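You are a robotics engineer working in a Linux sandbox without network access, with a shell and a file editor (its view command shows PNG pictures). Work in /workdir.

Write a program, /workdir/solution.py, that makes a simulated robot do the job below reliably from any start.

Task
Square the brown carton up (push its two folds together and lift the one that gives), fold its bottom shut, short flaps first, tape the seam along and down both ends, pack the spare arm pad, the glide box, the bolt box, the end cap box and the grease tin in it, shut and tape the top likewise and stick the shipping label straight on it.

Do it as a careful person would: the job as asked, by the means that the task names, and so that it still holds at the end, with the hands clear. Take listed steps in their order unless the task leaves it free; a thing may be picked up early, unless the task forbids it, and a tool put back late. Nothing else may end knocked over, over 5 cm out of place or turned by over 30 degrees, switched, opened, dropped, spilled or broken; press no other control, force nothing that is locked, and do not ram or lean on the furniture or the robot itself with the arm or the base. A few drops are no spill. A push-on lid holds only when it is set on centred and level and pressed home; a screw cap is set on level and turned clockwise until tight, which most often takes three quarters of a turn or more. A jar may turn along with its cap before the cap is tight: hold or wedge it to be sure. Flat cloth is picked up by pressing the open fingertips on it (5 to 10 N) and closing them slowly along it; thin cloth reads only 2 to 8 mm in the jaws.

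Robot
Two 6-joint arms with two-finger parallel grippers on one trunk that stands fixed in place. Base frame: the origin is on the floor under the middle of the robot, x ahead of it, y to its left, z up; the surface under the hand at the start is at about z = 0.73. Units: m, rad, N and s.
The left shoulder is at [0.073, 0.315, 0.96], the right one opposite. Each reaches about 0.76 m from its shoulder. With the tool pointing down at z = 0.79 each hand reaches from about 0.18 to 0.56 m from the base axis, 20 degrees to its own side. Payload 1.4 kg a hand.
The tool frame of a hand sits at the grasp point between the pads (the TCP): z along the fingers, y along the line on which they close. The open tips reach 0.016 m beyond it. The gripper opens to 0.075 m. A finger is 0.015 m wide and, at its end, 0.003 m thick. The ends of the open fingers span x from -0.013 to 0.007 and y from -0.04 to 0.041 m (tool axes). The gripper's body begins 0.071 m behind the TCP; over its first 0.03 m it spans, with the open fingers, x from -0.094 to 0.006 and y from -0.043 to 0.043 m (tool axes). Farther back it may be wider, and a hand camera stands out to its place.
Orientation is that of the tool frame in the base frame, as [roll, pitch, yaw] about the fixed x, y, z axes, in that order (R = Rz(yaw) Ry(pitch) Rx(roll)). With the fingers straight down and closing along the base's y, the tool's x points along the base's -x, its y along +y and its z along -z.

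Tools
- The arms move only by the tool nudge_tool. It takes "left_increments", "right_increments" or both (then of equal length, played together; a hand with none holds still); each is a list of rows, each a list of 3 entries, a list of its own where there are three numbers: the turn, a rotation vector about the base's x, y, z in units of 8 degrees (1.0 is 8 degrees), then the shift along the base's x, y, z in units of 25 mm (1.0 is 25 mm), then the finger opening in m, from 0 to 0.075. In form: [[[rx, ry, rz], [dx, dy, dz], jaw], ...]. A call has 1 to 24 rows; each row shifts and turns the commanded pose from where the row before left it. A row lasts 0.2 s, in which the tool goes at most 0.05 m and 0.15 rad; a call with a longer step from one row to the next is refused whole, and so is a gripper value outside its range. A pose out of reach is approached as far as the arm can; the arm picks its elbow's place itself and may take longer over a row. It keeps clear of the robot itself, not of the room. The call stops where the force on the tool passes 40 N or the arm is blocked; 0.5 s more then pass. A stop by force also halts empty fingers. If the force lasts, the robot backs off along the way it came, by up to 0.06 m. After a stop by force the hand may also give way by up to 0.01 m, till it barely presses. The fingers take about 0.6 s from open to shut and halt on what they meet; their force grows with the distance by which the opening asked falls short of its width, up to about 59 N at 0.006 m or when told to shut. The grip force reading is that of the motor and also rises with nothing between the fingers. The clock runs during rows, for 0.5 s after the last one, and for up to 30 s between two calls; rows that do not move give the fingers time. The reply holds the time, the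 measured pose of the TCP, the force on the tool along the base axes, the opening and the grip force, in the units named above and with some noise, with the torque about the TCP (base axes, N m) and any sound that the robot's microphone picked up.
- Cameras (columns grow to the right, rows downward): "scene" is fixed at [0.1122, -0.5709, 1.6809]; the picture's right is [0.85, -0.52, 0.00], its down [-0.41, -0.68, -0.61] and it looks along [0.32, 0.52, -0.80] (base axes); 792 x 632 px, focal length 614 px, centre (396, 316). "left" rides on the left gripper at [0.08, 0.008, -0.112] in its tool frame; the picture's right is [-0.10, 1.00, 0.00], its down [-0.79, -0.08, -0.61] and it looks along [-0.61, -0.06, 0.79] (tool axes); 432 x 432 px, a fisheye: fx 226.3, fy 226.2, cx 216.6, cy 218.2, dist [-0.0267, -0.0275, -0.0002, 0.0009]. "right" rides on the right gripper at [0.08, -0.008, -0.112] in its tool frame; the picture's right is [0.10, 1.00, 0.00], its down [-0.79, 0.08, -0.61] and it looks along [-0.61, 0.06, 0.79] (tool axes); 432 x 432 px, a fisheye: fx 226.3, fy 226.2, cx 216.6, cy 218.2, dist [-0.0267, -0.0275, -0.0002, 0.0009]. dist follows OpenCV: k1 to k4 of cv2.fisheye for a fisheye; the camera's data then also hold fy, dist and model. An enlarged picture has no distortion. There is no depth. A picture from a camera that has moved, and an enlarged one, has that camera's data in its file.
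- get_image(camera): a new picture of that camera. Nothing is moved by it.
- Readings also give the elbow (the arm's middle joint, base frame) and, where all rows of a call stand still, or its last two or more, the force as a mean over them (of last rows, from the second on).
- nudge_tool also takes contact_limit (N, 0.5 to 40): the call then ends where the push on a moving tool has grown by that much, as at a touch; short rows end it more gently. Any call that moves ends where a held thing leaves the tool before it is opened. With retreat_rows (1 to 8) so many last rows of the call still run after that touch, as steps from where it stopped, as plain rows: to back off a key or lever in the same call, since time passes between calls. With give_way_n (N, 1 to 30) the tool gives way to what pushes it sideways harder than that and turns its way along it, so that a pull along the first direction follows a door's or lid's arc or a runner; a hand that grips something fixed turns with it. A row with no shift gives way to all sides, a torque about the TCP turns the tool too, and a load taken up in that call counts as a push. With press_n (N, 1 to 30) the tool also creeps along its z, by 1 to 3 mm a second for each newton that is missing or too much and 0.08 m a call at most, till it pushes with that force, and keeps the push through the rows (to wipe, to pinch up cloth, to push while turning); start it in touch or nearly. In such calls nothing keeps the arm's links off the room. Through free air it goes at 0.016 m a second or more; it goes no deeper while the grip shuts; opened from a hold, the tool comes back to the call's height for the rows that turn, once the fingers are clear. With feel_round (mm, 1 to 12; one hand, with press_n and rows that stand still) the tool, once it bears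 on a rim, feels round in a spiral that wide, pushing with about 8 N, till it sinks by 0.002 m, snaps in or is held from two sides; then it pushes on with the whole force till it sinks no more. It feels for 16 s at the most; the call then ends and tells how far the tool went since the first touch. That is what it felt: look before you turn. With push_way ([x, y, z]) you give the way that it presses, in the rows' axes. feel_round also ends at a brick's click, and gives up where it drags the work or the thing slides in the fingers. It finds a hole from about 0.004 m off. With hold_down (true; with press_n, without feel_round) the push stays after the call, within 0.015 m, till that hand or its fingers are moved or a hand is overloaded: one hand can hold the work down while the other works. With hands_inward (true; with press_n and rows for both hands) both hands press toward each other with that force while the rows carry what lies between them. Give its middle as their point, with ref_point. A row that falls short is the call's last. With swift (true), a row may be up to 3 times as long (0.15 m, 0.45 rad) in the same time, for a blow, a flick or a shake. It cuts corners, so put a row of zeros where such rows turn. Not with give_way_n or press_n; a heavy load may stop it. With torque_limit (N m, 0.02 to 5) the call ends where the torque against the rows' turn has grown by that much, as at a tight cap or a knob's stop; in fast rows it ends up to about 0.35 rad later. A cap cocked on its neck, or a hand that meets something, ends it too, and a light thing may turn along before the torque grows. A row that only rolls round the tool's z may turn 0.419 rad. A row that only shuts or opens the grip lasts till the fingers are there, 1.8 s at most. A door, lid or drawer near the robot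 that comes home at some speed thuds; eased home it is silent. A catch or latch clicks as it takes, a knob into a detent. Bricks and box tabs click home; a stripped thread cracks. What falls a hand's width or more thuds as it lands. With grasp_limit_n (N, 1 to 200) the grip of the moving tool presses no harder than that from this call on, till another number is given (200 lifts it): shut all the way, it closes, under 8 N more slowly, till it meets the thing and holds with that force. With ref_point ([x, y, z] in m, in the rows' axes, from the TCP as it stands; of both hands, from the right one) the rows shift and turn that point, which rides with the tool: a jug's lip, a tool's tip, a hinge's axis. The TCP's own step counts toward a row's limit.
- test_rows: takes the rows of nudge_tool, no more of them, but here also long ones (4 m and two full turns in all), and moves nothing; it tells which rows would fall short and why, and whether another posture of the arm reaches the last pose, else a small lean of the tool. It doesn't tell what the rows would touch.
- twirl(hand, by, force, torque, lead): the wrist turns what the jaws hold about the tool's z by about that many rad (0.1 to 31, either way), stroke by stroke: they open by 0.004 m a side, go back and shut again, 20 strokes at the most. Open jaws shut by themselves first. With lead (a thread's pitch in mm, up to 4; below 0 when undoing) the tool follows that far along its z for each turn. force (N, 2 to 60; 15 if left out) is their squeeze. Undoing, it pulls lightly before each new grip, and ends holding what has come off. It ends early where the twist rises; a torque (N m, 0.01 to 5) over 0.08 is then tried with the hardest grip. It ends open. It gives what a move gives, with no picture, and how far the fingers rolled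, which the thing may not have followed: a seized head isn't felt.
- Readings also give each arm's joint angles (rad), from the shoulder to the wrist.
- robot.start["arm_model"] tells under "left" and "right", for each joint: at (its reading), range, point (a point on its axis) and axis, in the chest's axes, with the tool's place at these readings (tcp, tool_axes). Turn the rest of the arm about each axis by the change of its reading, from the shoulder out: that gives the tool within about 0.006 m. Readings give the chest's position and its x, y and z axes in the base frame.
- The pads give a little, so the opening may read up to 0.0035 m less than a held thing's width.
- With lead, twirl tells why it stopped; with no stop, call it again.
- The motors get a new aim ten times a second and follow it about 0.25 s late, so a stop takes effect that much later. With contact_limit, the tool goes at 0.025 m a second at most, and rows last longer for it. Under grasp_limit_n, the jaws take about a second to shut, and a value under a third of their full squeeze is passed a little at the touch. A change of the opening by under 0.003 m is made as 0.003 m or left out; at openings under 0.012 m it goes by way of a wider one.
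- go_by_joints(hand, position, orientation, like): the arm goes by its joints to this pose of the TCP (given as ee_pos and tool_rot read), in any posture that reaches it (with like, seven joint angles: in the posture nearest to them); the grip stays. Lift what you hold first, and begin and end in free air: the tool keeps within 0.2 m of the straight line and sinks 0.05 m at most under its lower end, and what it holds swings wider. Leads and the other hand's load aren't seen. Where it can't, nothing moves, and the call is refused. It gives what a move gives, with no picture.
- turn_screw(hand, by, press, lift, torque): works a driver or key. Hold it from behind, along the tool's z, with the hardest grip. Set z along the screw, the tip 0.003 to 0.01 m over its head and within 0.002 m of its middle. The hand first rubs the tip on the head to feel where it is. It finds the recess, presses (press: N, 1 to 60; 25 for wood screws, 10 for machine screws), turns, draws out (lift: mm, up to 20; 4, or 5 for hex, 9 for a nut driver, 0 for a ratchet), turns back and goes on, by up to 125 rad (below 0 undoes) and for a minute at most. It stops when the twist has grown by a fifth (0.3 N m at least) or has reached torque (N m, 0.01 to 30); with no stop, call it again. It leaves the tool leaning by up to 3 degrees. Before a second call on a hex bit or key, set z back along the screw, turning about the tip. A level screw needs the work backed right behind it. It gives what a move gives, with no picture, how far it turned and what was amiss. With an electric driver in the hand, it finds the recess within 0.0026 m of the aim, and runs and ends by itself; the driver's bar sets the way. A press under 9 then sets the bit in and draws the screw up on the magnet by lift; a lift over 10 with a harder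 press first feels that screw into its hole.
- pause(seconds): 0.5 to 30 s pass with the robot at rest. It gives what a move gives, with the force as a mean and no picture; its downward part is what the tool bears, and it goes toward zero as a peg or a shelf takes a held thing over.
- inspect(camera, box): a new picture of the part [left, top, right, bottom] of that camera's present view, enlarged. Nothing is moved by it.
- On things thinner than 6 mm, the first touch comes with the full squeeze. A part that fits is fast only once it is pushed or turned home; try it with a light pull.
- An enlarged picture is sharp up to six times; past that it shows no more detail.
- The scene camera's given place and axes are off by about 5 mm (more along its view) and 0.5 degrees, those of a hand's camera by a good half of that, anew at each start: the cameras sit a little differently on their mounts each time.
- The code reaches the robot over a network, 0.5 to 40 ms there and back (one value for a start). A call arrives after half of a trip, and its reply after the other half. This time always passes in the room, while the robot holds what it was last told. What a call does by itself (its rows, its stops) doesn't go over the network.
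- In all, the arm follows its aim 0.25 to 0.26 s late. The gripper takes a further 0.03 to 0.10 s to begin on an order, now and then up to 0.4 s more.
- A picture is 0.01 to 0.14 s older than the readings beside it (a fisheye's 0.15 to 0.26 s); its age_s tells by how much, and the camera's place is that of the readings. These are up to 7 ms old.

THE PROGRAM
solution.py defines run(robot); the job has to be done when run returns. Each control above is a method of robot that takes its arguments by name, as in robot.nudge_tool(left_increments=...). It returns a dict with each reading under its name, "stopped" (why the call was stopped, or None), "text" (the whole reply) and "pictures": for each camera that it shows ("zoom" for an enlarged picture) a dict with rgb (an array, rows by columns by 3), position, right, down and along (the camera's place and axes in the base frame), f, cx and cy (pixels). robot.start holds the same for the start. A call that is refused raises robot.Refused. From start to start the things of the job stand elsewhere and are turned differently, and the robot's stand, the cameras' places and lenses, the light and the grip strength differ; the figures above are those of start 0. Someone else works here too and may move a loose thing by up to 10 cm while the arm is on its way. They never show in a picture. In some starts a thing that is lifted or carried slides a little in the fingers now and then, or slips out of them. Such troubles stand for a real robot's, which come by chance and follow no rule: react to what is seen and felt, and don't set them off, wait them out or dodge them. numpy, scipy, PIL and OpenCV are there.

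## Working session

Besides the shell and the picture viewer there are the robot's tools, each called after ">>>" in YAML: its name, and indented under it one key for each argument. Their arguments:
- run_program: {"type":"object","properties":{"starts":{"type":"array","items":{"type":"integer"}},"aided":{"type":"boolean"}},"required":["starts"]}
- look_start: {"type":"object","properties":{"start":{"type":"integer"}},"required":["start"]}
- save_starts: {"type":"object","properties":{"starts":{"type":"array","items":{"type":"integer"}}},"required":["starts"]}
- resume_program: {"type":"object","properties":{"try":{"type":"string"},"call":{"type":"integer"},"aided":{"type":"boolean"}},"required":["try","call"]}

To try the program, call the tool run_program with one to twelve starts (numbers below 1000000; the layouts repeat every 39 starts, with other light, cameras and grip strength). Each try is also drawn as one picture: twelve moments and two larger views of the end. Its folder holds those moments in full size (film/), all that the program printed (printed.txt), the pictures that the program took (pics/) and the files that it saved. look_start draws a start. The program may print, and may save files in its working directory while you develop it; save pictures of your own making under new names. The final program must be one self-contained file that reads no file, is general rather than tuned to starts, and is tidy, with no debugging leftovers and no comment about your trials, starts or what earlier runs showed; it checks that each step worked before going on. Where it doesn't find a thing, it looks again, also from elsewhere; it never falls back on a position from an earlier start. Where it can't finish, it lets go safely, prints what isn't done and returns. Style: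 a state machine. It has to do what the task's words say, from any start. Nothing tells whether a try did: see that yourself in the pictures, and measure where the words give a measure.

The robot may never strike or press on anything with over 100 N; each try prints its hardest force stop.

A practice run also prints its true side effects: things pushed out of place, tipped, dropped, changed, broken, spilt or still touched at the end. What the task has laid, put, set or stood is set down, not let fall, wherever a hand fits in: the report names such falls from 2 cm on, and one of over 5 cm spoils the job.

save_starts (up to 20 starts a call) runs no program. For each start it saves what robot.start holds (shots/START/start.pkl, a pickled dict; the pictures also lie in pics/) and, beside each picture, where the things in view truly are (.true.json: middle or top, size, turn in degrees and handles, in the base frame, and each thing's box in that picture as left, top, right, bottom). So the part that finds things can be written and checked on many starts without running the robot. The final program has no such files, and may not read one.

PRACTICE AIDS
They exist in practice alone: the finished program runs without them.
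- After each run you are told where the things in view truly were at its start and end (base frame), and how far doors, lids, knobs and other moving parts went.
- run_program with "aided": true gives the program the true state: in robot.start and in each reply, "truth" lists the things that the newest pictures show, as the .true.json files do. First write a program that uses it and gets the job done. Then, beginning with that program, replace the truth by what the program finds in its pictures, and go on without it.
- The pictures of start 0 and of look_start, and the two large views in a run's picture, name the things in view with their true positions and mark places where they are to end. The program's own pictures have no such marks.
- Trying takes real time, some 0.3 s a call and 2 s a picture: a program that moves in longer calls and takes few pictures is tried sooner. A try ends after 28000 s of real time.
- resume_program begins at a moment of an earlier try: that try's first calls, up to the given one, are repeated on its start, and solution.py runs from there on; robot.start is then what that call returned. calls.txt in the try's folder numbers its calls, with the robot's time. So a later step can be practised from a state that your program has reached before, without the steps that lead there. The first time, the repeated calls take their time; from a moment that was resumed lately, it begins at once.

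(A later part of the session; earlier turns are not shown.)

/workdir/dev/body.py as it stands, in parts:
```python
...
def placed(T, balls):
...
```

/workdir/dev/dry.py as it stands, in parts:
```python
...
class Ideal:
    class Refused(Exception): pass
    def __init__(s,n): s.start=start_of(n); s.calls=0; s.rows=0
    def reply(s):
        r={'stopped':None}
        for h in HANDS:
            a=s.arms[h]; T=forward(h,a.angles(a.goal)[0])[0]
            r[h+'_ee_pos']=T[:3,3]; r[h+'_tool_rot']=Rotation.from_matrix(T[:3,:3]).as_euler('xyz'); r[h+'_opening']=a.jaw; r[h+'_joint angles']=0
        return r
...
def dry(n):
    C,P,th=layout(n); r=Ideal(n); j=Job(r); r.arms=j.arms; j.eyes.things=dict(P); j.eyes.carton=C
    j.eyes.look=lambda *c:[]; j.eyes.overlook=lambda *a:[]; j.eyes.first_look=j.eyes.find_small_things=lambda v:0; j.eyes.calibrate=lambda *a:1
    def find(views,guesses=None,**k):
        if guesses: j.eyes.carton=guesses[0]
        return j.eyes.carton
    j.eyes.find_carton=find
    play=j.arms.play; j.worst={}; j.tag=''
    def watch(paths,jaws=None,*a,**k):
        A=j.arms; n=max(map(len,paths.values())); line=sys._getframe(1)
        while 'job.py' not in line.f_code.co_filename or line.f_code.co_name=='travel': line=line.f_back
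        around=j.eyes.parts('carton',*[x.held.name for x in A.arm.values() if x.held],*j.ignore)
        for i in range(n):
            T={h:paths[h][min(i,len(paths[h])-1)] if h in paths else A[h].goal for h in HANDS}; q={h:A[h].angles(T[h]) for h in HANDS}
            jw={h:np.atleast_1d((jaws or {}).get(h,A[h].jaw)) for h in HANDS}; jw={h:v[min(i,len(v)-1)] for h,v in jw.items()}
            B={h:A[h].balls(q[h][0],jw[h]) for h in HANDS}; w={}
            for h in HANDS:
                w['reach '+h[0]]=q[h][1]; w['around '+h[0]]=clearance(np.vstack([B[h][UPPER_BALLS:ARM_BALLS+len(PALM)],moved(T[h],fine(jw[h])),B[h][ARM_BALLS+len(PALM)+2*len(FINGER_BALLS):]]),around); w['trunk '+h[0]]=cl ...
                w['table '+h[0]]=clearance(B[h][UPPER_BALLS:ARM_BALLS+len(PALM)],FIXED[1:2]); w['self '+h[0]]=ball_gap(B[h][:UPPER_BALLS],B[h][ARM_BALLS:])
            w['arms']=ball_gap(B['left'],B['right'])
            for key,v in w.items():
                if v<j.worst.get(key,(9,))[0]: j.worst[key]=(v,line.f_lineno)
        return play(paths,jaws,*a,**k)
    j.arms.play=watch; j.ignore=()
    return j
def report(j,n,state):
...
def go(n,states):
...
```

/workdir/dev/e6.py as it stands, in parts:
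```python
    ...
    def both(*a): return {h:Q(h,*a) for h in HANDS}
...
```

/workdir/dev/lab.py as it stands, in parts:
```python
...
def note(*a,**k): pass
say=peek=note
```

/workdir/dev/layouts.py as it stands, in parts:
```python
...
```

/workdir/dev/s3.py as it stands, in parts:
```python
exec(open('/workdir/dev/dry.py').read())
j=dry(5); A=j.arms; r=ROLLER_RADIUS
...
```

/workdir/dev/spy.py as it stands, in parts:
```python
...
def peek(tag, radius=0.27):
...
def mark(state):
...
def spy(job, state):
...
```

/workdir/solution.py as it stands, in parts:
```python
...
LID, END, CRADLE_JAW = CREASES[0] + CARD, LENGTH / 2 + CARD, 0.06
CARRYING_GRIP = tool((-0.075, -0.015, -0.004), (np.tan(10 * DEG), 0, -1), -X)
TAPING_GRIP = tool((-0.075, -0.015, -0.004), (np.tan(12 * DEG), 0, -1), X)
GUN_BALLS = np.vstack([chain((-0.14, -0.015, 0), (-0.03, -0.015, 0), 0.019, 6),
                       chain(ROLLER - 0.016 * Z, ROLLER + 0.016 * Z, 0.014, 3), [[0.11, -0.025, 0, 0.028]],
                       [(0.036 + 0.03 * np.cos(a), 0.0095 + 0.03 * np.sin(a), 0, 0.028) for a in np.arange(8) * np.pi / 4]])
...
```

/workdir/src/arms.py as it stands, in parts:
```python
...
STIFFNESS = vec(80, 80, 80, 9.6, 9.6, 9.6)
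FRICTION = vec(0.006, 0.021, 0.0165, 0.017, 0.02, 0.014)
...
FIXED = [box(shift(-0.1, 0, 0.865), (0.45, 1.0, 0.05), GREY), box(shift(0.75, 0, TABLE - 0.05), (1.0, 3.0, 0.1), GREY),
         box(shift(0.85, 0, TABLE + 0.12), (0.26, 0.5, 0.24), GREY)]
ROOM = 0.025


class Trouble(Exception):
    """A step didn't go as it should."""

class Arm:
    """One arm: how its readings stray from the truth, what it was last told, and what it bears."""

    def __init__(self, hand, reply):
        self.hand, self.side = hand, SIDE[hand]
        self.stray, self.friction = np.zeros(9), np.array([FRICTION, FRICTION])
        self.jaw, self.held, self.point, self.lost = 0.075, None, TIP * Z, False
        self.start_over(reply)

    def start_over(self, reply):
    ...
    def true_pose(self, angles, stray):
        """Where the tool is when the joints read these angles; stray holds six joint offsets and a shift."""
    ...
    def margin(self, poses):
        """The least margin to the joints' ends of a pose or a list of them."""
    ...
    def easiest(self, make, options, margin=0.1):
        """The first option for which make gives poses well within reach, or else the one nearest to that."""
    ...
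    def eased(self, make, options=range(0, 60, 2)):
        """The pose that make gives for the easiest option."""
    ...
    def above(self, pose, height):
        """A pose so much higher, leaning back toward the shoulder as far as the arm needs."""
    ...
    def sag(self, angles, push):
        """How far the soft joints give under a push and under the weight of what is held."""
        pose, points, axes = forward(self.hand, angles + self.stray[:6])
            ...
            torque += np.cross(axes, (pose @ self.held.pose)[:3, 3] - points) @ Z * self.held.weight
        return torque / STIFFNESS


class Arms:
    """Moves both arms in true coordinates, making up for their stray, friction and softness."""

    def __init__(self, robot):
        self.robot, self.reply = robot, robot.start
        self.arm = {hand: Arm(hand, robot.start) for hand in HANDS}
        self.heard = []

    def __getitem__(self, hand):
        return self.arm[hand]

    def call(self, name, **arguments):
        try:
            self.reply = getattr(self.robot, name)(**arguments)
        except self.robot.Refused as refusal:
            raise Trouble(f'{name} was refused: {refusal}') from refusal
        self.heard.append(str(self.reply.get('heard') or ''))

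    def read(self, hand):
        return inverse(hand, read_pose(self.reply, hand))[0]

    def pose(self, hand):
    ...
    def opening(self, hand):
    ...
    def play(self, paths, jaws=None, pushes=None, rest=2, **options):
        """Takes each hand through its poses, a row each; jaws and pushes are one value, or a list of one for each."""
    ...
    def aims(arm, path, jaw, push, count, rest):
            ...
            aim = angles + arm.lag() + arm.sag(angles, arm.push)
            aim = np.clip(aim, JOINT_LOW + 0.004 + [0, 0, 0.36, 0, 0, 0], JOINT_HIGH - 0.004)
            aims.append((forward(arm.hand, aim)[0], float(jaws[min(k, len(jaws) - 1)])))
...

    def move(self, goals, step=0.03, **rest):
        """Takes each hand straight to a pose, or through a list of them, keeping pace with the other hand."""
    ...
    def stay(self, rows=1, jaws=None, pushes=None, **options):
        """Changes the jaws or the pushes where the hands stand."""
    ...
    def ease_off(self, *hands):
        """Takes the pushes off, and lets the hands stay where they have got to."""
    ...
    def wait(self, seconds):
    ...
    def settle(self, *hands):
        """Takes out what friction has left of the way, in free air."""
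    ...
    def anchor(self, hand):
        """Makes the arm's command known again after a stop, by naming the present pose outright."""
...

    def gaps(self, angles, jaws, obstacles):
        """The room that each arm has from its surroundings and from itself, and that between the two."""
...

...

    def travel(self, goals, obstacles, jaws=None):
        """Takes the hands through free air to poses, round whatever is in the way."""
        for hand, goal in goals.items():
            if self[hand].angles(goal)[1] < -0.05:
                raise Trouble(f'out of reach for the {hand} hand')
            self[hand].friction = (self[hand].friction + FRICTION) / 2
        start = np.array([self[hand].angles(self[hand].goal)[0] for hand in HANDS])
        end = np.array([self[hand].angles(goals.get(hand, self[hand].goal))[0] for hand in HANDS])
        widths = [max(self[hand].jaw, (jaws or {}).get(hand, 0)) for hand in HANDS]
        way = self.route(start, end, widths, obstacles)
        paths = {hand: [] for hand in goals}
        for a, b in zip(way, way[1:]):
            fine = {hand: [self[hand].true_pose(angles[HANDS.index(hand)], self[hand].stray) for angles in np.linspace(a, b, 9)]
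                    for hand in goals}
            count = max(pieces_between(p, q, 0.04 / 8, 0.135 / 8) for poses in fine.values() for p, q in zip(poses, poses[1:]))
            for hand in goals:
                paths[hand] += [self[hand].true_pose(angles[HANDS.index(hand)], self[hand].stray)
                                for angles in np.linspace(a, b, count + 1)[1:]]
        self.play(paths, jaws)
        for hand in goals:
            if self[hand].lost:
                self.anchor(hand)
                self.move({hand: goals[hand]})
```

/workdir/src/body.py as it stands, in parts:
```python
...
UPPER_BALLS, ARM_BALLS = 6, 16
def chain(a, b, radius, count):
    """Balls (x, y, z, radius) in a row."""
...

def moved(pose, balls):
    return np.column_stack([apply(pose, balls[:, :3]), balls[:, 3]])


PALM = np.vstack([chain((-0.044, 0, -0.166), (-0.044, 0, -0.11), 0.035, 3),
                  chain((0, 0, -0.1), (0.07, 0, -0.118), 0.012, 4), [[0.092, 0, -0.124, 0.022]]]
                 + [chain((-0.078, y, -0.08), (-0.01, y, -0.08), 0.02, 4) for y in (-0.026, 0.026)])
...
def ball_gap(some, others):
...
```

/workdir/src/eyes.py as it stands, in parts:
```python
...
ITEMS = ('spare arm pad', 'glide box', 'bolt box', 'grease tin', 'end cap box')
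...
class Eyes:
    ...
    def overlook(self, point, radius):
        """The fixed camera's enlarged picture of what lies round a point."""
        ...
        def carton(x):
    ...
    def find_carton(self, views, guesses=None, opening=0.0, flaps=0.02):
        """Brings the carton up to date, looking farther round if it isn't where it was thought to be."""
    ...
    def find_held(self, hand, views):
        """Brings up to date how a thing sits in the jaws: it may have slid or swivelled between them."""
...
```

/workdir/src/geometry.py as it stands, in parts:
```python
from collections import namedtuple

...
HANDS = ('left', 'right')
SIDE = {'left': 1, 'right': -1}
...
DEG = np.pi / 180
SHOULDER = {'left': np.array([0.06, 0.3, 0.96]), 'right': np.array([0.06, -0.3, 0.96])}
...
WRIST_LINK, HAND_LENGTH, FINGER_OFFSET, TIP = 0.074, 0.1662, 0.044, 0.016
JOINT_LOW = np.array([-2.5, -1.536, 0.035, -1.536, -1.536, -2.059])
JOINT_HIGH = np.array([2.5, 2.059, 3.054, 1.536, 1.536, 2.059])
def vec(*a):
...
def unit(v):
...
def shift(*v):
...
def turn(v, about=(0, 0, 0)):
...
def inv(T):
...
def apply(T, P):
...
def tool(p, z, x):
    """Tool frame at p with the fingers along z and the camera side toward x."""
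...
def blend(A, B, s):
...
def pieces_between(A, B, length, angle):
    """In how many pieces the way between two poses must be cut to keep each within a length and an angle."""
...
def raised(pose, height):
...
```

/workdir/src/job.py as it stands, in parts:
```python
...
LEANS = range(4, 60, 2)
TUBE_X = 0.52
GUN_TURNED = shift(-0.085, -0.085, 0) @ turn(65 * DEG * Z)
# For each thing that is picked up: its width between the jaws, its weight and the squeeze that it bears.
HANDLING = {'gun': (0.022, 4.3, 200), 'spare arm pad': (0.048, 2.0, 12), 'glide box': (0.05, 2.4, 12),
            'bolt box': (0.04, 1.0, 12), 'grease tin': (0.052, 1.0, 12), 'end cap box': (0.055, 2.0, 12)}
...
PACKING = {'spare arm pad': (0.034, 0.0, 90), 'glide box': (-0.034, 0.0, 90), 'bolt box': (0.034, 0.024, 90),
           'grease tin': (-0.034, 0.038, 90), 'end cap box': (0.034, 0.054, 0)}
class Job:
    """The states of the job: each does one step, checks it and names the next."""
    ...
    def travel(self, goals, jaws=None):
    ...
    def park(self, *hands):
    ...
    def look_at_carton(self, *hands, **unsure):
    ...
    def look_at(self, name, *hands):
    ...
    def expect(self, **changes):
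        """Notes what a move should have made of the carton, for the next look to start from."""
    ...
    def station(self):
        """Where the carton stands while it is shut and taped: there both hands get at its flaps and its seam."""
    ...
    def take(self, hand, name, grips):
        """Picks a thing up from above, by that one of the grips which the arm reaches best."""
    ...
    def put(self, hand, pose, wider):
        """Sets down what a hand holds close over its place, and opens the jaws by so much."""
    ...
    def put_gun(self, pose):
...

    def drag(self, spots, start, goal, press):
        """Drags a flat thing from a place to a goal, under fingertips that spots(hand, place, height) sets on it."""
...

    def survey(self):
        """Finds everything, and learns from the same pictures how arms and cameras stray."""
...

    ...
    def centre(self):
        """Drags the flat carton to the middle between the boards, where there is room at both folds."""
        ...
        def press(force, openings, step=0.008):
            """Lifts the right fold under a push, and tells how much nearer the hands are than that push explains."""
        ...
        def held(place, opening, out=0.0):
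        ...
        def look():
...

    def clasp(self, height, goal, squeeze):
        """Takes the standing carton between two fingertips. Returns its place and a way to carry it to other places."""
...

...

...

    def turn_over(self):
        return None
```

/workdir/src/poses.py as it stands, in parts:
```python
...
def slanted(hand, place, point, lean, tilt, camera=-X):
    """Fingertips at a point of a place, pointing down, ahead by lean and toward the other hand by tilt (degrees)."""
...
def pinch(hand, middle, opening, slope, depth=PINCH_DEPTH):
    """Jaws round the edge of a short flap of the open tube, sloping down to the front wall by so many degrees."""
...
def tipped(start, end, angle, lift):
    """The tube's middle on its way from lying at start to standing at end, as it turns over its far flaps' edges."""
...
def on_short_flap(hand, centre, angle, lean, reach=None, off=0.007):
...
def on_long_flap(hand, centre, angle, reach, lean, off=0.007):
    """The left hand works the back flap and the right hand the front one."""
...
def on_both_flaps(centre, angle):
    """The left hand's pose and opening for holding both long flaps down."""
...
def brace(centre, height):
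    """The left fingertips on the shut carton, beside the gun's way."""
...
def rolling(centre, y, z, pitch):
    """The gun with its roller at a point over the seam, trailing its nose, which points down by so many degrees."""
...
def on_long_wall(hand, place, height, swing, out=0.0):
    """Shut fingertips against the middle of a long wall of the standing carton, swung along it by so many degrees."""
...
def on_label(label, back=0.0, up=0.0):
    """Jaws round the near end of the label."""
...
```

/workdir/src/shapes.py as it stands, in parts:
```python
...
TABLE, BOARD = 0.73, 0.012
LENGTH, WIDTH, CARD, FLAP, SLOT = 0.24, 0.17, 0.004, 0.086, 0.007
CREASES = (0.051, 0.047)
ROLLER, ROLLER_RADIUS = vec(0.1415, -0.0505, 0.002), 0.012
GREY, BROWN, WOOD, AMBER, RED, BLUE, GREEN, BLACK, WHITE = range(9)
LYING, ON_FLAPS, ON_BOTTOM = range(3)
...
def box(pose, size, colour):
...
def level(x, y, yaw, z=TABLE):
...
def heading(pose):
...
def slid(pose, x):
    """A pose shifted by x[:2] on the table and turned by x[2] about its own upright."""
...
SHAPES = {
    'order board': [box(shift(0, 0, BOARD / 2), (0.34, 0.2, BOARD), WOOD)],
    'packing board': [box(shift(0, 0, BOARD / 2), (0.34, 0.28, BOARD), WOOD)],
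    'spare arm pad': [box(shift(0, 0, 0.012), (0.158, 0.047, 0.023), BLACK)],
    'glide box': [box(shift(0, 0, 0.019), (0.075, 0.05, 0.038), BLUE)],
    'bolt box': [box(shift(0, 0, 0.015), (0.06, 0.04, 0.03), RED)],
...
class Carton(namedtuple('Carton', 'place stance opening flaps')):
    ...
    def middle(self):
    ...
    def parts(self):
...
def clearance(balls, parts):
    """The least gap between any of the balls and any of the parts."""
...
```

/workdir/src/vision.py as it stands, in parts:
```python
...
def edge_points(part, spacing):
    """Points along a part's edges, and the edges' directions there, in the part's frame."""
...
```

```bash
cd /workdir; python3 - <<'E'
s=open('src/job.py').read()
s=s[:s.index('    def clasp(self')]
a=s.index('    def drag(self'); b=s.index('    def survey(self')
s=s[:a]+'''    def haul(self, spots, start, goal, press):
        """Takes a thing over the table from start to goal by fingertips at spots(hand, place), which push as press() tells."""
        arms, hands = self.arms, list(press())

        def lags():
            return np.array([(arms[h].goal - arms.pose(h))[:3, 3] * [1, 1, 0] for h in hands])

        arms.play({h: [spots(h, start)] * 3 for h in hands}, pushes=press())
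        count, at_rest, pulls = pieces_between(start, goal, 0.03, 0.15), lags(), np.zeros((len(hands), 3))
        for k in range(count + 4):
            places = [blend(start, goal, min(1, (k + i / 3) / count)) for i in (1, 2, 3)]
            arms.play({h: [spots(h, place) for place in places] for h in hands}, rest=0,
                      pushes={h: press()[h] + pull for h, pull in zip(hands, pulls)})
            note('  haul', lag=((lags() - at_rest) * 1000).round()[:, :2].ravel(), pull=pulls[:, :2].ravel())  # dev
            if k >= count - 1 and np.abs(lags() - at_rest).max() < 0.006:
                break
            pulls = np.clip(pulls + 90 * (lags() - at_rest), -9, 9)
        arms.ease_off(*hands)

    def drag(self, spots, start, goal, press):
        """Drags a flat thing under fingertips that spots(hand, place, height) sets on it."""
        arms = self.arms
        arms.move({h: [spots(h, start, 0.015), spots(h, start, -0.002)] for h in press}, 0.012)
        self.haul(lambda h, place: spots(h, place, -0.002), start, goal, lambda: {h: -press[h] * Z for h in press})
        arms.move({h: arms[h].above(arms.pose(h), 0.05) for h in press})

    def move_board(self, goal, spot, press):
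        """Drags the order board, with what lies on it, under a fingertip set so far ahead of its middle."""
        arm, things = self.arms['left'], self.eyes.things
        before = things['order board']

        def tip(hand, place, height):
            point = apply(place, (spot, 0, BOARD + height))
            return arm.eased(lambda lean: slanted(hand, np.eye(4), point, lean, 0, Y))

        self.travel(dict(left=tip('left', before, 0.06)), dict(left=0))
        self.drag(tip, self.look_at('order board', 'left'), goal, dict(left=press))
        for name in ITEMS[len(self.packed):]:
            things[name] = goal @ inv(before) @ things[name]
        things['order board'] = goal
        found = self.look_at('order board', 'left')
        for name in ITEMS[len(self.packed):]:
            things[name] = found @ inv(goal) @ things[name]
        if pieces_between(found, goal, 0.03, 0.4) > 1:
            raise Trouble("the order board didn't follow")

    def clasp(self, height, goal, goal_height):
        """Sets both hands' fingertips on the long walls of the standing carton. Returns their poses by place and height."""
        arms, place = self.arms, self.eyes.carton.place
        ends = ((place, height), (goal, goal_height))
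        swings = {h: arms[h].easiest(lambda s: [on_long_wall(h, *end, s) for end in ends], range(first, 75, 5))
                  for h, first in (('left', 45), ('right', 20))}

        def tips(hand, place, height, out=0.0, spin=0):
            return on_long_wall(hand, place, height, swings[hand] - SIDE[hand] * spin, out)

        self.travel({h: tips(h, place, height + 0.02, 0.03) for h in HANDS}, dict(left=0, right=0))
        place = self.look_at_carton(*HANDS, flaps=0.05).place
        arms.move({h: tips(h, place, height, 0.015) for h in HANDS})
        arms.settle(*HANDS)
        arms.move({h: tips(h, place, height) for h in HANDS}, 0.008)
        return tips

    def inward(self, force):
        """Pushes of the two hands toward each other."""
        way = unit(self.arms.tip('right') - self.arms.tip('left'))
        return dict(left=force * way, right=-force * way)

    def unclasp(self):
        arms, out = self.arms, self.inward(-0.025)
        arms.ease_off(*HANDS)
        arms.move({h: [shift(out[h] + up * Z) @ arms[h].goal for up in (0.003, 0.03)] for h in HANDS})

    def slide(self, goal):
        """Slides the standing carton to a place, unless it is there."""
        for _ in range(3):
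            if pieces_between(self.look_at_carton(flaps=0.05).place, goal, 0.012, 0.09) == 1:
                return
            tips = self.clasp(0.065, goal, 0.065)
            self.haul(lambda h, place: tips(h, place, 0.065), self.eyes.carton.place, goal, lambda: self.inward(8))
            self.unclasp()
            self.expect(place=goal)
        if pieces_between(self.look_at_carton(flaps=0.05).place, goal, 0.025, 0.17) > 1:
            raise Trouble("the carton doesn't slide to its place")

    def roomiest(self, places, others):
        """The first of some places at which the standing carton has room beside the other things."""
        rim = edge_points(box(shift(0, 0, 0.02), (WIDTH + 2 * CARD, 2 * END, 0.03), BROWN), 0.02)[0]
        return max(places, key=lambda place: min(clearance(moved(place, np.column_stack([rim, 0 * rim[:, 0]])), others), 0.02))

'''+s[b:]
s+='''    def turn_over(self):
        """Lifts the carton by two points below its middle, so that it swings bottom down, and sets it down."""
        arms, eyes = self.arms, self.eyes
        grip, high = CREASES[0] + FLAP - PIVOT, 0.178
        goal = self.station() @ shift(-0.02, 0.02, 0)
        tips = self.clasp(grip, goal, high)
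        place = eyes.carton.place
        arms.stay(3, pushes=self.inward(10))
        arms.move({h: [tips(h, place, grip + 0.024), tips(h, goal, grip + 0.044, 0, 10)] for h in HANDS}, 0.012)
        arms.move({h: tips(h, goal, high, 0, 15) for h in HANDS}, 0.008)
        arms.wait(2)
        say('up')  # dev
        peek('up')  # dev
        arms.move({h: tips(h, goal, 0.12, 0, 15) for h in HANDS}, 0.012)
        arms.move({h: tips(h, goal, LID + PIVOT - 0.003, 0, 15) for h in HANDS}, 0.008)
        say('down')  # dev
        self.unclasp()
        guesses = [eyes.carton._replace(place=goal, stance=ON_BOTTOM, flaps=np.zeros(4)), eyes.carton._replace(place=goal)]
        if self.look_at_carton(*HANDS, guesses=guesses, flaps=0.05).stance != ON_BOTTOM:
            raise Trouble("the carton didn't turn over")
        return 'fetch_board'

    def fetch_board(self):
        """Brings the carton and the order board to where the left hand reaches straight down to both."""
        things = self.eyes.things
        board = self.look_at('order board')
        self.home.setdefault('order board', board)
        too_far = max(np.linalg.norm((things[name][:3, 3] - SHOULDER['left'])[:2]) for name in ITEMS[len(self.packed):]) - 0.49
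        goal = shift(-max(too_far, 0), 0, 0) @ board
        boards = placed(goal, SHAPES['order board']) + self.eyes.parts('carton')
        self.slide(self.roomiest([level(0.375, y, (49 + 100 * y) * DEG) for y in np.linspace(0.04, -0.05, 10)], boards))
        self.park('right')
        if too_far > 0.01:
            self.move_board(goal, -0.153, 12)
        return 'pack'

    def pack(self):
        """Takes the next thing from the order board and sets it in the carton."""
        arms, eyes, arm, name = self.arms, self.eyes, self.arms['left'], ITEMS[len(self.packed)]
        across, height, yaw = PACKING[name]
        if not arm.held:
            grip = tool((0.008, 0, 2 * SHAPES[name][0].half[2] + 0.001), -Z, -X)
            self.take('left', name, [turn((yaw + a) * DEG * Z) @ grip for a in range(90, 450, 90 if SHAPES[name][0].disc else 180)])

        def spot():
            place = eyes.carton.place @ shift(across, 0, 2 * CARD + height)
            return level(*place[:2, 3], heading(place @ tool(0 * Z, -Z, Y) @ arm.held.pose), place[2, 3])

        def over(pose, *heights):
            return [arm.above(pose, TABLE + z - pose[2, 3]) for z in heights]

        self.travel(dict(left=over(spot() @ inv(arm.held.pose), 0.24)[0]))
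        views = eyes.overlook(eyes.carton.middle()[:3, 3], 0.3) + eyes.look('left')
        eyes.find_held('left', views)
        eyes.find_carton(views, flaps=0.05)
        arms.move(dict(left=over(spot() @ inv(arm.held.pose), 0.24, 0.21)))
        arms.settle('left')
        arms.move(dict(left=over(spot() @ inv(arm.held.pose), 0.18, 0.15, 0.125)), 0.018)
        self.put('left', spot(), 0.01)
        arms.move(dict(left=over(arm.goal, 0.125, 0.15, 0.18)), 0.02)
        inside = apply(inv(eyes.carton.place), eyes.find(name, eyes.look('left'))[:3, 3])
        arms.move(dict(left=over(arm.goal, 0.23)))
        if abs(inside[0]) > WIDTH / 2 or abs(inside[1]) > LENGTH / 2:
            raise Trouble(f"the {name} isn't in the carton")
        self.packed.append(name)
        del eyes.things[name]
        return 'pack' if len(self.packed) < len(ITEMS) else 'return_board'

    def return_board(self):
        """Pushes the order board back, and slides the carton to the station."""
        home = self.home['order board']
        if pieces_between(self.look_at('order board'), home, 0.015, 0.4) > 1:
            self.move_board(home, 0.0, 7)
        self.slide(self.station())
        return 'fold_short'

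    def return_gun(self):
        """Turns the gun back to how it lay."""
        if not self.arms['right'].held:
            self.take('right', 'gun', [CARRYING_GRIP])
        self.put_gun(self.home['gun'])
        return 'label'

    def label(self):
        """Turns the carton's seam toward the robot, draws the label off its feeder and lays it on beside the seam."""
        arms, eyes = self.arms, self.eyes
        self.slide(self.roomiest([level(0.48, y, (98 + 100 * y) * DEG) for y in np.linspace(-0.06, 0.04, 11)], eyes.parts('carton')))
        self.travel(dict(left=park('left'), right=on_label(eyes.things['label'], 0.05, 0.02)), dict(right=0.03))
        label = self.look_at('label', 'right')
        for back in (0.03, 0.0):
            arms.move(dict(right=on_label(label, back)), 0.01)
            arms.settle('right')
        arms.stay(5, jaws=dict(right=0), grasp_limit_n=20)
        say('pinch', 'right')  # dev
        arms.move(dict(right=on_label(label, 0.02, 0.015)), 0.008)
        arms.move(dict(right=[on_label(label, 0.07, 0.03), on_label(label, 0.08, 0.1)]), 0.015)

        def spot():
            return eyes.carton.centre() @ shift(-0.04, 0, LID) @ turn(-np.pi / 2 * Z)

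        self.travel(dict(right=on_label(spot(), 0, 0.095)))
        self.look_at_carton('right')
        arms.move(dict(right=on_label(spot(), 0, 0.07)))
        arms.settle('right')
        peek('over', 0.15)  # dev
        arms.move(dict(right=on_label(spot(), 0, 0.007)), 0.008)
        peek('down', 0.15)  # dev
        arms.stay(3, jaws=dict(right=0.008))
        arms.move(dict(right=[on_label(spot(), 0.03, 0.007), on_label(spot(), 0.05, 0.06)]), 0.008)
        eyes.things['label'] = spot()
        return 'press_label'

    def press_label(self):
        """Presses the label down from end to end, and checks that it sits straight."""
        arms, eyes = self.arms, self.eyes

        def tips(along, height):
            return arms['right'].eased(lambda lean: slanted('right', eyes.things['label'], (along, 0, height), lean, 0))

        self.travel(dict(right=tips(0, 0.06)), dict(right=0.045))
        label = self.look_at('label', 'right')
        for along in (0, 0.042, -0.042):
            arms.move(dict(right=[tips(along, 0.015), tips(along, -0.002)]), 0.015)
            arms.stay(3, pushes=dict(right=-8 * Z))
            arms.move(dict(right=tips(along, 0.015)), pushes=dict(right=0 * Z))
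        self.park(*HANDS)
        if abs((inv(self.look_at_carton().place) @ label)[0, 0]) > np.sin(10 * DEG):
            print("The label doesn't sit straight.")
        return None

    def recover(self):
        """Takes the pushes off, lets go of all but a held thing, and draws the hands back."""
        arms = self.arms
        for arm in arms.arm.values():
            if arm.held and arms.opening(arm.hand) < HANDLING[arm.held.name][0] - 0.008:
                self.eyes.things[arm.held.name] = self.eyes.things[arm.held.name]
                arm.held = None
            arm.point = TIP * Z
        arms.ease_off(*HANDS)
        arms.stay(3, jaws={h: arms[h].jaw if arms[h].held else min(arms.opening(h) + 0.012, 0.075) for h in HANDS})
        arms.move({h: [arms[h].above(arms[h].goal @ shift(0, 0, -0.02), up) for up in (0.01, 0.06)] for h in HANDS}, 0.02)
        self.park(*HANDS)


AFTER_TROUBLE = {'fold_long': 'fold_short'}


def run(robot):
    job, state = Job(robot), 'survey'
    job, state = spy(job, state)  # dev
    while state:
        try:
            state = getattr(job, state)()
            state = mark(state)  # dev
        except Trouble as trouble:
            print(f'{state}: {trouble}')
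            peek('TROUBLE %s %s' % (state, trouble))  # dev
            job.tries[state] += 1
            job.recover()
            if job.tries[state] > RETRIES:
                return
            state = AFTER_TROUBLE.get(state, state)
'''
s=s.replace("TUBE_X = 0.52\n","TUBE_X, PIVOT, RETRIES = 0.52, 0.036, 1\n")
open('src/job.py','w').write(s)
s=open('src/geometry.py').read().replace('import namedtuple','import Counter, namedtuple'); open('src/geometry.py','w').write(s)
s=open('src/body.py').read()
s=s.replace('''def moved(pose''','''def cover(part):
    """Balls that cover a longish part."""
    reach = (part.half[0] - 0.6 * part.half[1]) * X
    return moved(part.pose, chain(-reach, reach, 1.1 * part.half[1], 2 + int(part.half[0] / part.half[1])))


def moved(pose''')
open('src/body.py','w').write(s)

s=open('dev/dry.py').read()
s=s.replace("r[h+'_opening']=a.jaw;","r[h+'_opening']=max(a.jaw,s.width); r['heard']='rip, snap' if 0 else None;")
s=s.replace("s.calls=0; s.rows=0","s.calls=0; s.rows=0; s.width=0.003")
s=s.replace("""        if guesses: j.eyes.carton=guesses[0]
""","""        if guesses: j.eyes.carton=guesses[{'squeeze':1,'square_up':2,'fold_long':1}.get(j.state,0)]
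""")
s=s.replace("    j.eyes.find_carton=find\n","""    j.eyes.find_carton=find; j.eyes.find_held=lambda *a:0
    def findthing(name,views): r.width=HANDLING.get(name,[0.003])[0]; return j.eyes.things[name]
    j.eyes.find=findthing
    for k in('order board','packing board','gun','feeder','label'):
        if k in P: j.eyes.things[k]=slid(P[k],(0,0,-np.pi*np.round(heading(P[k])/np.pi)))
""")
s=s.replace("line.f_code.co_name=='travel'","line.f_code.co_name in('travel','park')")
s=s.replace("*j.ignore)","*j.ignore,*{'take':[line.f_locals.get('name')],'put':[line.f_locals.get('name')],'put_gun':['gun'],'pack':j.packed+[line.f_locals.get('name')],'label':['label'],'press_label':['label']}.get(line.f_code.co_name,[]),*(['order board']+list(ITEMS) if j.state.endswith('board') and line.f_code.co_name in('haul','drag') else []))")
s=s[:s.index('def go(')]+'''def go(n,stop=None):
    j=dry(n); st='survey'
    while st and st!=stop:
        j.state=st
        try: nxt=getattr(j,st)()
        except Trouble as t:
            import traceback; print(n,st,'TROUBLE',t,[f.lineno for f in traceback.extract_tb(t.__traceback__) if 'job.py' in f.filename]); return j
        report(j,n,st); st=nxt
    return j
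if __name__=='__main__' and len(sys.argv)>1:
    for n in sys.argv[1:]: j=go(int(n)); print(n,'calls',j.arms.robot.calls,'rows',j.arms.robot.rows)
'''
open('dev/dry.py','w').write(s)
E
sed -i 's/^say=peek=note/def peek(*a): return 0\nsay=note/' dev/lab.py; time python3 dev/dry.py 5
```

```text
5 turn_gun around r -0.002@84
5 squeeze around r 0.001@246
5 stand_up TROUBLE no free way for the arms [352, 26]
5 calls 63 rows 445
real	0m7.892s
user	0m7.899s
sys	0m0.099s
```

```bash
cd /workdir; cat > dev/q.py <<'E'
import sys; A=sys.argv[1:]; sys.argv=sys.argv[:1]
exec(open('/workdir/dev/dry.py').read())
_route=Arms.route
def route(self,start,end,jaws,obst):
    try: return _route(self,start,end,jaws,obst)
    except Trouble:
        print('route fail',start.round(2),end.round(2),'gaps',self.gaps(start,jaws,obst),self.gaps(end,jaws,obst))
        for s in np.linspace(0,1,11): print('  ',self.gaps(start+s*(end-start),jaws,obst))
        raise
Arms.route=route
for n in A: j=go(int(n))
E
python3 dev/q.py 5
```

```text
5 turn_gun around r -0.002@84
5 squeeze around r 0.001@246
route fail [[-0.64  0.87  0.63  1.06  0.13 -0.67]
 [-0.05  0.76  0.88  1.29  0.56  0.07]] [[-0.97  0.38  2.38 -0.31  0.87 -0.54]
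 [ 0.5   0.13  2.91 -0.92 -0.35  0.41]] gaps [0.062 0.07  0.12 ] [0.019 0.027 0.15 ]
   [0.062 0.07  0.12 ]
   [0.043 0.038 0.101]
   [0.024 0.008 0.087]
   [ 0.005 -0.006  0.077]
   [-0.011 -0.007  0.071]
   [-0.008 -0.012  0.068]
   [-0.012 -0.017  0.071]
   [-0.01  -0.016  0.079]
   [-0.013 -0.019  0.092]
   [-0.008 -0.01   0.115]
   [0.019 0.027 0.15 ]
5 stand_up TROUBLE no free way for the arms [352, 26]
```

```bash
cd /workdir; python3 - <<'E'
s=open('src/arms.py').read()
s=s[:s.index('    def gaps(self')]
s+='''    def travel(self, goals, obstacles, jaws=None):
        """Takes the hands through free air to poses, round whatever is in the way: together if they can, else in turn."""
        ends, widths = {}, {hand: max(self[hand].jaw, (jaws or {}).get(hand, 0)) for hand in HANDS}
        for hand, arm in self.arm.items():
            ends[hand] = [arm.angles(pose)[0] for pose in (arm.goal, goals.get(hand, arm.goal))]
            if hand in goals and arm.margin(goals[hand]) < -0.05:
                raise Trouble(f'out of reach for the {hand} hand')
        left, right = ([self[hand].balls(angles, widths[hand]) for angles in ends[hand]] for hand in HANDS)
        need = min(ball_gap(left[0], right[0]), ball_gap(left[1], right[1]), ROOM) - 0.004
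        orders = [[('left', right[0]), ('right', left[1])], [('right', left[0]), ('left', right[1])]]
        for order in [[('left', FAR_AWAY), ('right', FAR_AWAY)]] + orders:
            ways = {hand: self[hand].route(*ends[hand], widths[hand], obstacles + FIXED, other) for hand, other in order}
            if any(way is None for way in ways.values()):
                continue
            count = max(map(len, ways.values()))
            for k, (hand, other) in enumerate(order):
                way = ways[hand]
                if other is FAR_AWAY:
                    ways[hand] = np.array([np.interp(np.linspace(0, len(way) - 1, count), range(len(way)), q) for q in way.T]).T
                else:
                    ways[hand] = np.pad(way, ((count * k, count * (2 - k) - len(way)), (0, 0)), 'edge')
            if all(ball_gap(*(self[h].balls(ways[h][k], widths[h]) for h in HANDS)) > need - 0.02 * (order in orders)
                   for k in range(len(ways['left']))):
                break
        else:
            raise Trouble('no free way for the arms')
'''
E
cat > /tmp/new_tail.py <<'E'
    def travel(self, goals, obstacles, jaws=None):
        """Takes the hands through free air to poses, round whatever is in the way: together if they can, else in turn."""
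        jaws = {hand: (jaws or {}).get(hand, self[hand].jaw) for hand in HANDS}
        if any(self[hand].margin(goal) < -0.05 for hand, goal in goals.items()):
            raise Trouble("a hand can't reach its place")

        def balls(hand, pose):
            return self[hand].balls(self[hand].angles(pose)[0], max(jaws[hand], self[hand].jaw))

        ends = {hand: (self[hand].goal, goals.get(hand, self[hand].goal)) for hand in HANDS}
        ways = {hand: self[hand].route(ends[hand][1], jaws[hand], obstacles) for hand in HANDS}
        if all(ways.values()):
            count = max(map(len, ways.values()))
            ways = {hand: stretched([self[hand].goal] + way, count) for hand, way in ways.items()}
            need = min(ROOM, *(ball_gap(*map(balls, HANDS, pair)) for pair in zip(*ends.values()))) - 0.004
            if all(ball_gap(*map(balls, HANDS, pair)) > need for pair in zip(*ways.values())):
                return self.follow({hand: ways[hand] for hand in goals}, jaws)
        for one, other in (HANDS, HANDS[::-1]):
            ways = {one: self[one].route(ends[one][1], jaws[one], obstacles, balls(other, ends[other][0])),
                    other: self[other].route(ends[other][1], jaws[other], obstacles, balls(one, ends[one][1]))}
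            if all(ways.values()):
                for hand in ways.keys() & goals.keys() and [hand for hand in ways if hand in goals]:
                    self.follow({hand: ways[hand]}, jaws)
                return None
        raise Trouble('no free way for the arms')

    def follow(self, ways, jaws):
        """Plays ways through free air; there an arm that was stopped earlier learns its command anew."""
        for hand in ways:
            self[hand].friction = (self[hand].friction + FRICTION) / 2
        self.play(ways, jaws)
        for hand, way in ways.items():
            if self[hand].lost:
                self.anchor(hand)
                self.move({hand: way[-1]})
E
python3 - <<'E'
s=open('/workdir/src/arms.py').read()
s=s[:s.index('    def gaps(self')]+open('/tmp/new_tail.py').read().replace("ways.keys() & goals.keys() and [hand for hand in ways if hand in goals]","[hand for hand in ways if hand in goals]")
s=s.replace('''        return torque / STIFFNESS

''','''        return torque / STIFFNESS

    def route(self, goal, jaw, obstacles, other_arm=None):
        """Poses, a row apart, that take the arm to a goal with room to spare; none if no way is found."""
        def gaps(angles):
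            balls = self.balls(angles, max(jaw, self.jaw))
            return vec(clearance(balls[UPPER_BALLS:], obstacles + FIXED), ball_gap(balls[:UPPER_BALLS], balls[ARM_BALLS:]),
                       1 if other_arm is None else ball_gap(balls, other_arm))

        def roomy(angles):
            need = np.min([gap + 0.04 * np.abs(angles - end).max() for end, gap in zip(ends, end_gaps)], 0)
            return (gaps(angles) > np.minimum(need, ROOM) - 0.004).all()

        ends = [self.angles(pose)[0] for pose in (self.goal, goal)]
        end_gaps = [gaps(end) for end in ends]
        way, poses = find_way(*ends, roomy), []
        for a, b in zip(way, way[1:]):
            fine = [self.true_pose(angles, self.stray) for angles in np.linspace(a, b, 9)]
            count = max(pieces_between(p, q, 0.04 / 8, 0.135 / 8) for p, q in zip(fine, fine[1:]))
            poses += [self.true_pose(angles, self.stray) for angles in np.linspace(a, b, count + 1)[1:]]
        return poses

''')
s=s.replace('''class Arm:
''','''def find_way(start, end, allowed):
    """A short row of postures from start to end over allowed ones, found by growing a tree from each; or none."""
    def free(a, b):
        return all(map(allowed, np.linspace(b, a, int(np.abs(b - a).max() / 0.06) + 2)[:-1]))

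    def nearest(tree, angles):
        return min(tree, key=lambda way: np.abs(way[-1] - angles).sum())

    if free(start, end):
        return [start, end]
    chance, trees = np.random.default_rng(0), ([[start]], [[end]])
    for k in range(1500):
        aim = np.clip(start + chance.random() * (end - start) + chance.normal(0, 0.6, 6), JOINT_LOW + ELBOW_BENT + 0.1, JOINT_HIGH - 0.1)
        way = nearest(trees[k % 2], aim)
        angles = way[-1] + (aim - way[-1]) * min(1, 0.3 / np.abs(aim - way[-1]).max())
        if free(way[-1], angles):
            trees[k % 2].append(way + [angles])
            back = nearest(trees[1 - k % 2], angles)
            if free(angles, back[-1]):
                break
    else:
        return []
    way = (way + [angles] + back[::-1])[::-1 if k % 2 else 1]
    for _ in range(40):
        i, j = np.sort(chance.choice(len(way) - 1, 2, replace=False))
        a, b = (way[n] + chance.random() * (way[n + 1] - way[n]) for n in (i, j))
        if free(a, b):
            way = way[:i + 1] + [a, b] + way[j + 1:]
    short = way[:1]
    while len(way) > 1:
        way = way[max(n for n in range(1, len(way)) if n == 1 or free(way[0], way[n])):]
        short.append(way[0])
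    return short


def stretched(poses, count):
    """So many poses along a row of them, after the first."""
    marks = np.linspace(0, len(poses) - 1.000001, count + 1)[1:]
    return [blend(poses[int(mark)], poses[int(mark) + 1], mark % 1) for mark in marks]


class Arm:
''')
s=s.replace("JOINT_LOW + 0.004 + [0, 0, 0.36, 0, 0, 0]","JOINT_LOW + ELBOW_BENT + 0.004").replace("ROOM = 0.025\n","ROOM, ELBOW_BENT = 0.025, vec(0, 0, 0.36, 0, 0, 0)\n")
open('/workdir/src/arms.py','w').write(s)
E
cd /workdir; time python3 dev/dry.py 5
```

```text
5 turn_gun around r -0.002@84
5 squeeze around r 0.001@246
5 stand_up reach l -0.078@365; reach r -0.166@365
5 lay_gun around r -0.002@84
5 lay_gun around r -0.002@84
5 return_gun around r -0.002@84
5 label reach r -0.080@169; around r -0.006@169
5 calls 439 rows 2618
real	0m15.513s
user	0m15.617s
sys	0m0.074s
```

```bash
cd /workdir; export OMP_NUM_THREADS=1 OPENBLAS_NUM_THREADS=1; (python3 dev/dry.py 0 1 2 3 4 6 7 8 9 > /tmp/a.txt 2>&1 & python3 dev/dry.py 10 11 12 13 14 15 16 17 18 19 > /tmp/b.txt 2>&1; wait); cat /tmp/a.txt /tmp/b.txt | grep -v "gun around r -0.002@84$" | grep -v calls
```

```text
0 stand_up reach l -0.018@365; reach r -0.365@365
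0 label reach r -0.080@169; around r -0.012@169
1 squeeze around r 0.003@246
1 stand_up reach l -0.036@365; reach r -0.225@365
1 label reach r -0.080@169; around r -0.012@169
2 squeeze around l 0.001@276; around r -0.010@263
2 square_up around l 0.002@246; around r 0.001@316
2 stand_up reach l -0.090@365; reach r -0.191@365
2 turn_over reach l 0.030@529
2 label reach r -0.080@169; around r -0.012@169
3 squeeze around l 0.002@276; around r 0.000@246
3 square_up around l 0.004@246
3 stand_up reach l -0.033@365; reach r -0.268@365
3 label reach r -0.080@169; around r -0.002@169
4 squeeze around r -0.002@246
4 stand_up reach l -0.090@365; reach r -0.113@365
4 turn_over reach l 0.030@529
4 label reach r -0.080@169; around r -0.006@169
6 squeeze around l -0.001@294; around r -0.009@263
6 square_up around l -0.001@246; around r 0.003@316
6 stand_up reach l 0.007@365; reach r -0.686@365
6 turn_over around r -0.001@534
6 fetch_board around r -0.007@156
6 return_board around r -0.006@109
6 label TROUBLE a hand can't reach its place [607, 26]
7 survey around r 0.003@198
7 stand_up reach l -0.090@365; reach r -0.069@365
7 turn_over reach l 0.030@529
7 label TROUBLE a hand can't reach its place [607, 26]
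8 squeeze around l -0.001@276; around r -0.001@246
8 square_up around l -0.001@246
8 stand_up reach l -0.090@365; reach r -0.053@365
8 turn_over reach l 0.030@529
8 label reach r -0.080@169
9 squeeze around l -0.007@276; around r -0.003@246
9 square_up around l -0.006@246
9 stand_up reach l 0.007@365; reach r -0.790@365
9 label reach r -0.080@169; around r -0.007@168
10 squeeze around l 0.000@246; around r -0.003@246
10 square_up around l 0.000@246
10 stand_up reach l -0.090@365; reach r 0.016@365
10 turn_over reach l 0.030@529
10 label reach r -0.080@169
11 squeeze around l 0.002@276; around r -0.004@246
11 stand_up reach l -0.090@365; reach r -0.100@365
11 turn_over reach l 0.030@529
11 label reach r -0.080@169
12 squeeze around l -0.005@276; around r -0.008@246
12 square_up around l -0.004@246
12 stand_up reach l -0.090@365; reach r -0.079@365
12 turn_over reach l 0.030@529
12 label reach r -0.147@615
13 squeeze around r 0.002@246
13 stand_up reach l -0.090@365; reach r -0.129@365
13 turn_over reach l 0.030@529
13 label reach r -0.080@169
14 squeeze around r 0.003@246
14 square_up reach r 0.005@335
14 stand_up reach l -0.061@365; reach r -0.229@365
14 tape reach r -0.258@68
14 lay_gun reach r -0.055@82; around r -0.002@84
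14 tape reach r -0.258@68
14 lay_gun reach r -0.055@82; around r -0.002@84
14 label reach r -0.080@169
15 stand_up reach l 0.007@365; reach r -0.622@365
15 fetch_board reach l -0.086@115
15 label reach r -0.184@169; around r -0.008@109
16 stand_up reach l -0.090@365; reach r -0.032@365
16 turn_over reach l 0.030@529
16 label reach r -0.080@169
17 stand_up reach l -0.013@365; reach r -0.381@365
17 label reach r -0.080@169; around r -0.012@169
18 stand_up reach l -0.090@365; reach r -0.046@365
18 turn_over reach l 0.030@529
18 label reach r -0.080@169
19 squeeze around r 0.001@246
19 stand_up reach l 0.007@365; reach r -0.388@365
19 turn_over around r -0.000@534
19 fetch_board reach l -0.013@109; around r -0.007@156
19 return_board around r -0.006@169
19 label reach r -0.465@109; around r -0.015@109
```

```bash
cd /workdir; cat > dev/s4.py <<'E'
import sys; sys.argv=sys.argv[:1]
exec(open('/workdir/dev/dry.py').read())
j=dry(5); A=j.arms
def which(h,T):
    q,m=A[h].angles(T); d=np.r_[q-JOINT_LOW,JOINT_HIGH-q]; k=d.argmin()
    return m,('%s%d'%('-+'[k//6],k%6) if d[k]<m+1e-6 else 'far')
for y in(-0.05,0,0.04):
  for x in(0.40,0.43,0.46):
    out=[]
    for yaw in(25,35,45,55):
        start=level(0.52,y,0); end=level(x,y,yaw*DEG); r=[]
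        for h in HANDS:
            best=max(((min(which(h,pinch(h,tipped(start,end,a,0.008),np.pi/2,s)) for a in(50,70,90)),s) for s in range(-10,-60,-4)))
            first=min(which(h,pinch(h,tipped(start,end,a,0.015),np.pi/2,32)) for a in(0,20,40,50))
            r.append('%5.2f%-3s s%d f%5.2f'%(*best[0],best[1],first[0]))
        out.append('%d: '%yaw+' '.join(r))
    print(y,x,' | '.join(out))
E
python3 dev/s4.py
```

```text
-0.05 0.4 25:  0.36+4  s-46 f 0.02  0.55+3  s-26 f 0.10 | 35:  0.11+3  s-30 f 0.03  0.52+2  s-30 f 0.08 | 45:  0.02+3  s-10 f 0.04  0.53+2  s-30 f 0.06 | 55: -0.02+3  s-10 f 0.04  0.48+2  s-34 f 0.04
-0.05 0.43 25:  0.43+4  s-50 f-0.08  0.59+2  s-30 f 0.01 | 35:  0.13+3  s-42 f-0.06  0.57+3  s-30 f-0.02 | 45: -0.01+3  s-10 f-0.04  0.55+2  s-34 f-0.06 | 55: -0.05+3  s-10 f-0.03  0.50+2  s-38 f-0.10
-0.05 0.46 25:  0.47-3  s-50 f-0.28  0.61+2  s-34 f-0.27 | 35:  0.18+3  s-54 f-0.29  0.62+2  s-34 f-0.26 | 45: -0.06+3  s-18 f-0.25  0.58+2  s-38 f-0.25 | 55: -0.11+3  s-10 f-0.18  0.54+2  s-42 f-0.36
0 0.4 25:  0.46+3  s-42 f 0.10  0.61+2  s-30 f 0.04 | 35:  0.22+3  s-42 f 0.10  0.61+2  s-30 f 0.02 | 45:  0.09+3  s-10 f 0.11  0.54+2  s-34 f-0.01 | 55:  0.05+3  s-10 f 0.11  0.55+2  s-34 f-0.04
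0 0.43 25:  0.51+3  s-42 f 0.03  0.61+2  s-34 f-0.10 | 35:  0.29+3  s-50 f 0.04  0.61+2  s-34 f-0.16 | 45:  0.08+3  s-18 f 0.05  0.60+3  s-34 f-0.26 | 55:  0.03+3  s-10 f 0.06  0.57+2  s-38 f-0.25
0 0.46 25:  0.54+3  s-42 f-0.09  0.69+3  s-34 f-0.32 | 35:  0.35+3  s-50 f-0.06  0.64+2  s-38 f-0.43 | 45:  0.07+3  s-30 f-0.04  0.65+2  s-38 f-0.54 | 55: -0.00+3  s-10 f-0.02  0.57far s-42 f-0.65
0.04 0.4 25:  0.46+3  s-34 f 0.14  0.63+2  s-34 f-0.05 | 35:  0.31+3  s-42 f 0.14  0.62+2  s-34 f-0.09 | 45:  0.14+3  s-22 f 0.14  0.62+2  s-34 f-0.14 | 55:  0.08+3  s-10 f 0.15  0.56+2  s-38 f-0.27
0.04 0.43 25:  0.49+3  s-34 f 0.08  0.70+2  s-34 f-0.26 | 35:  0.37+2  s-46 f 0.09  0.66+3  s-34 f-0.27 | 45:  0.15+3  s-30 f 0.10  0.64+2  s-38 f-0.38 | 55:  0.08+3  s-10 f 0.11  0.59+2  s-42 f-0.48
0.04 0.46 25:  0.56+2  s-38 f-0.00  0.72+2  s-38 f-0.61 | 35:  0.45+3  s-46 f 0.01  0.72+2  s-38 f-0.72 | 45:  0.17+3  s-38 f 0.03  0.67+2  s-42 f-0.83 | 55:  0.05+3  s-10 f 0.04  0.62-3  s-46 f-0.95
```

```bash
cd /workdir; cat > dev/s5.py <<'E'
import sys; sys.argv=sys.argv[:1]
exec(open('/workdir/dev/dry.py').read())
j=dry(5); A=j.arms; r=ROLLER_RADIUS
gunb=moved(inv(TAPING_GRIP),GUN_BALLS)
def score(x,y,yaw,h):
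    U=level(x,y,yaw*DEG,TABLE+h); out={}
    def pair(tag,L,R,jl=0,gun=False):
        ql,ml=A['left'].angles(L); qr,mr=A['right'].angles(R); bl,br=A['left'].balls(ql,jl),A['right'].balls(qr,0.022*gun)
        if gun: br=np.vstack([br,moved(R,gunb)])
        n=ARM_BALLS+len(PALM); g=min(ball_gap(bl[:n],br),ball_gap(bl,br[:n]))
        if gun: g=ball_gap(bl,br)
        t=min(clearance(b[UPPER_BALLS:],FIXED[:1]) for b in(bl,br)); s=min(ball_gap(b[:UPPER_BALLS],b[ARM_BALLS:]) for b in(bl,br))
        for k,v in(('L',ml/8),('R',mr/8),('gap',g+0.005),('trunk',t),('self',s)): out[tag+k]=min(out.get(tag+k,9),v)
    E=lambda hd,mk:mk(A[hd].easiest(mk,range(0,60,4)))
    for a in(0,90,150): pair('short',*[E(hd,lambda f:on_short_flap(hd,U,a,f)) for hd in HANDS])
    for a,rr,o in((0,.075,.025),(0,.07,.007),(50,.07,.007),(90,.066,.007)): pair('long',*[E(hd,lambda f:on_long_flap(hd,U,a,rr,f,o)) for hd in HANDS])
    H,jw=on_both_flaps(U,90); G=lambda y,z,a:rolling(U,y,z,a)@TAPING_GRIP
    for k in((-END-r-.025,.01,88),(-END-r,.001,88),(-END-r,.065,88),(-.01,.067,80)): pair('start',H,G(*k),jw,True)
    pair('start',raised(on_both_flaps(U,50)[0],0.03),park('right'),0.07)
    for k in((-.01,.067,80),(.06,.067,55),(.11,.067,36),(END+r,.06,32),(END+r,-.003,32),(END+r,-.003,60),(END+r+.02,-.003,45)): pair('end',brace(U,0.003),G(*k),0,True)
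    return out
for h in(0.137,0.055):
  for y in(-0.05,0,0.04):
   for x in (0.40,0.43,0.46):
    o=[]
    for yaw in(34,40,46,52,58):
        s=score(x,y,yaw,h); bad=sorted((v,k) for k,v in s.items() if v<0.011)
        o.append('%d: '%yaw+' '.join('%s%.0f'%(k,v*1000) for v,k in bad[:3]))
    print(h,y,x,' | '.join(o))
E
python3 dev/s5.py
```

```text
0.137 -0.05 0.4 34: endgap-27 | 40: endgap5 | 46:  | 52:  | 58: 
0.137 -0.05 0.43 34: endgap-25 | 40: endgap1 | 46:  | 52:  | 58: 
0.137 -0.05 0.46 34: endgap-16 | 40: endgap1 | 46:  | 52:  | 58: 
0.137 0 0.4 34: endgap-48 | 40: endgap-34 | 46: endgap-0 | 52:  | 58: 
0.137 0 0.43 34: endgap-40 | 40: endgap-36 | 46: endgap-5 | 52:  | 58: 
0.137 0 0.46 34: endgap-36 | 40: endgap-31 | 46: endgap-6 | 52:  | 58: 
0.137 0.04 0.4 34: endgap-67 | 40: endgap-46 | 46: endgap-31 | 52: endgap-3 | 58: 
0.137 0.04 0.43 34: endgap-64 | 40: endgap-48 | 46: endgap-36 | 52: endgap-3 | 58: 
0.137 0.04 0.46 34: endgap-54 | 40: endgap-40 | 46: endgap-36 | 52: endgap-4 | 58: 
0.055 -0.05 0.4 34: endgap-14 endtrunk4 | 40: endtrunk-8 endgap8 | 46: endtrunk-17 | 52: endtrunk-19 | 58: endtrunk-19
0.055 -0.05 0.43 34: endgap-9 | 40: endgap10 | 46:  | 52: endtrunk6 | 58: endtrunk3
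0.055 -0.05 0.46 34: endgap0 | 40:  | 46:  | 52:  | 58: 
0.055 0 0.4 34: endgap-35 endtrunk4 | 40: endgap-36 endtrunk-8 | 46: endtrunk-17 endgap-2 | 52: endtrunk-19 | 58: endtrunk-19
0.055 0 0.43 34: endgap-25 | 40: endgap-22 | 46: endgap-4 | 52: endtrunk6 | 58: endtrunk3
0.055 0 0.46 34: endgap-20 | 40: endgap-15 | 46: endgap3 | 52:  | 58: 
0.055 0.04 0.4 34: endgap-50 endtrunk4 | 40: endgap-53 endtrunk-8 | 46: endgap-39 endtrunk-17 | 52: endtrunk-19 endgap-15 | 58: endtrunk-19 endgap4
0.055 0.04 0.43 34: endgap-47 | 40: endgap-36 | 46: endgap-38 | 52: endgap-5 endtrunk6 | 58: endtrunk3
0.055 0.04 0.46 34: endgap-48 | 40: endgap-25 | 46: endgap-21 | 52: endgap-4 | 58: 
```

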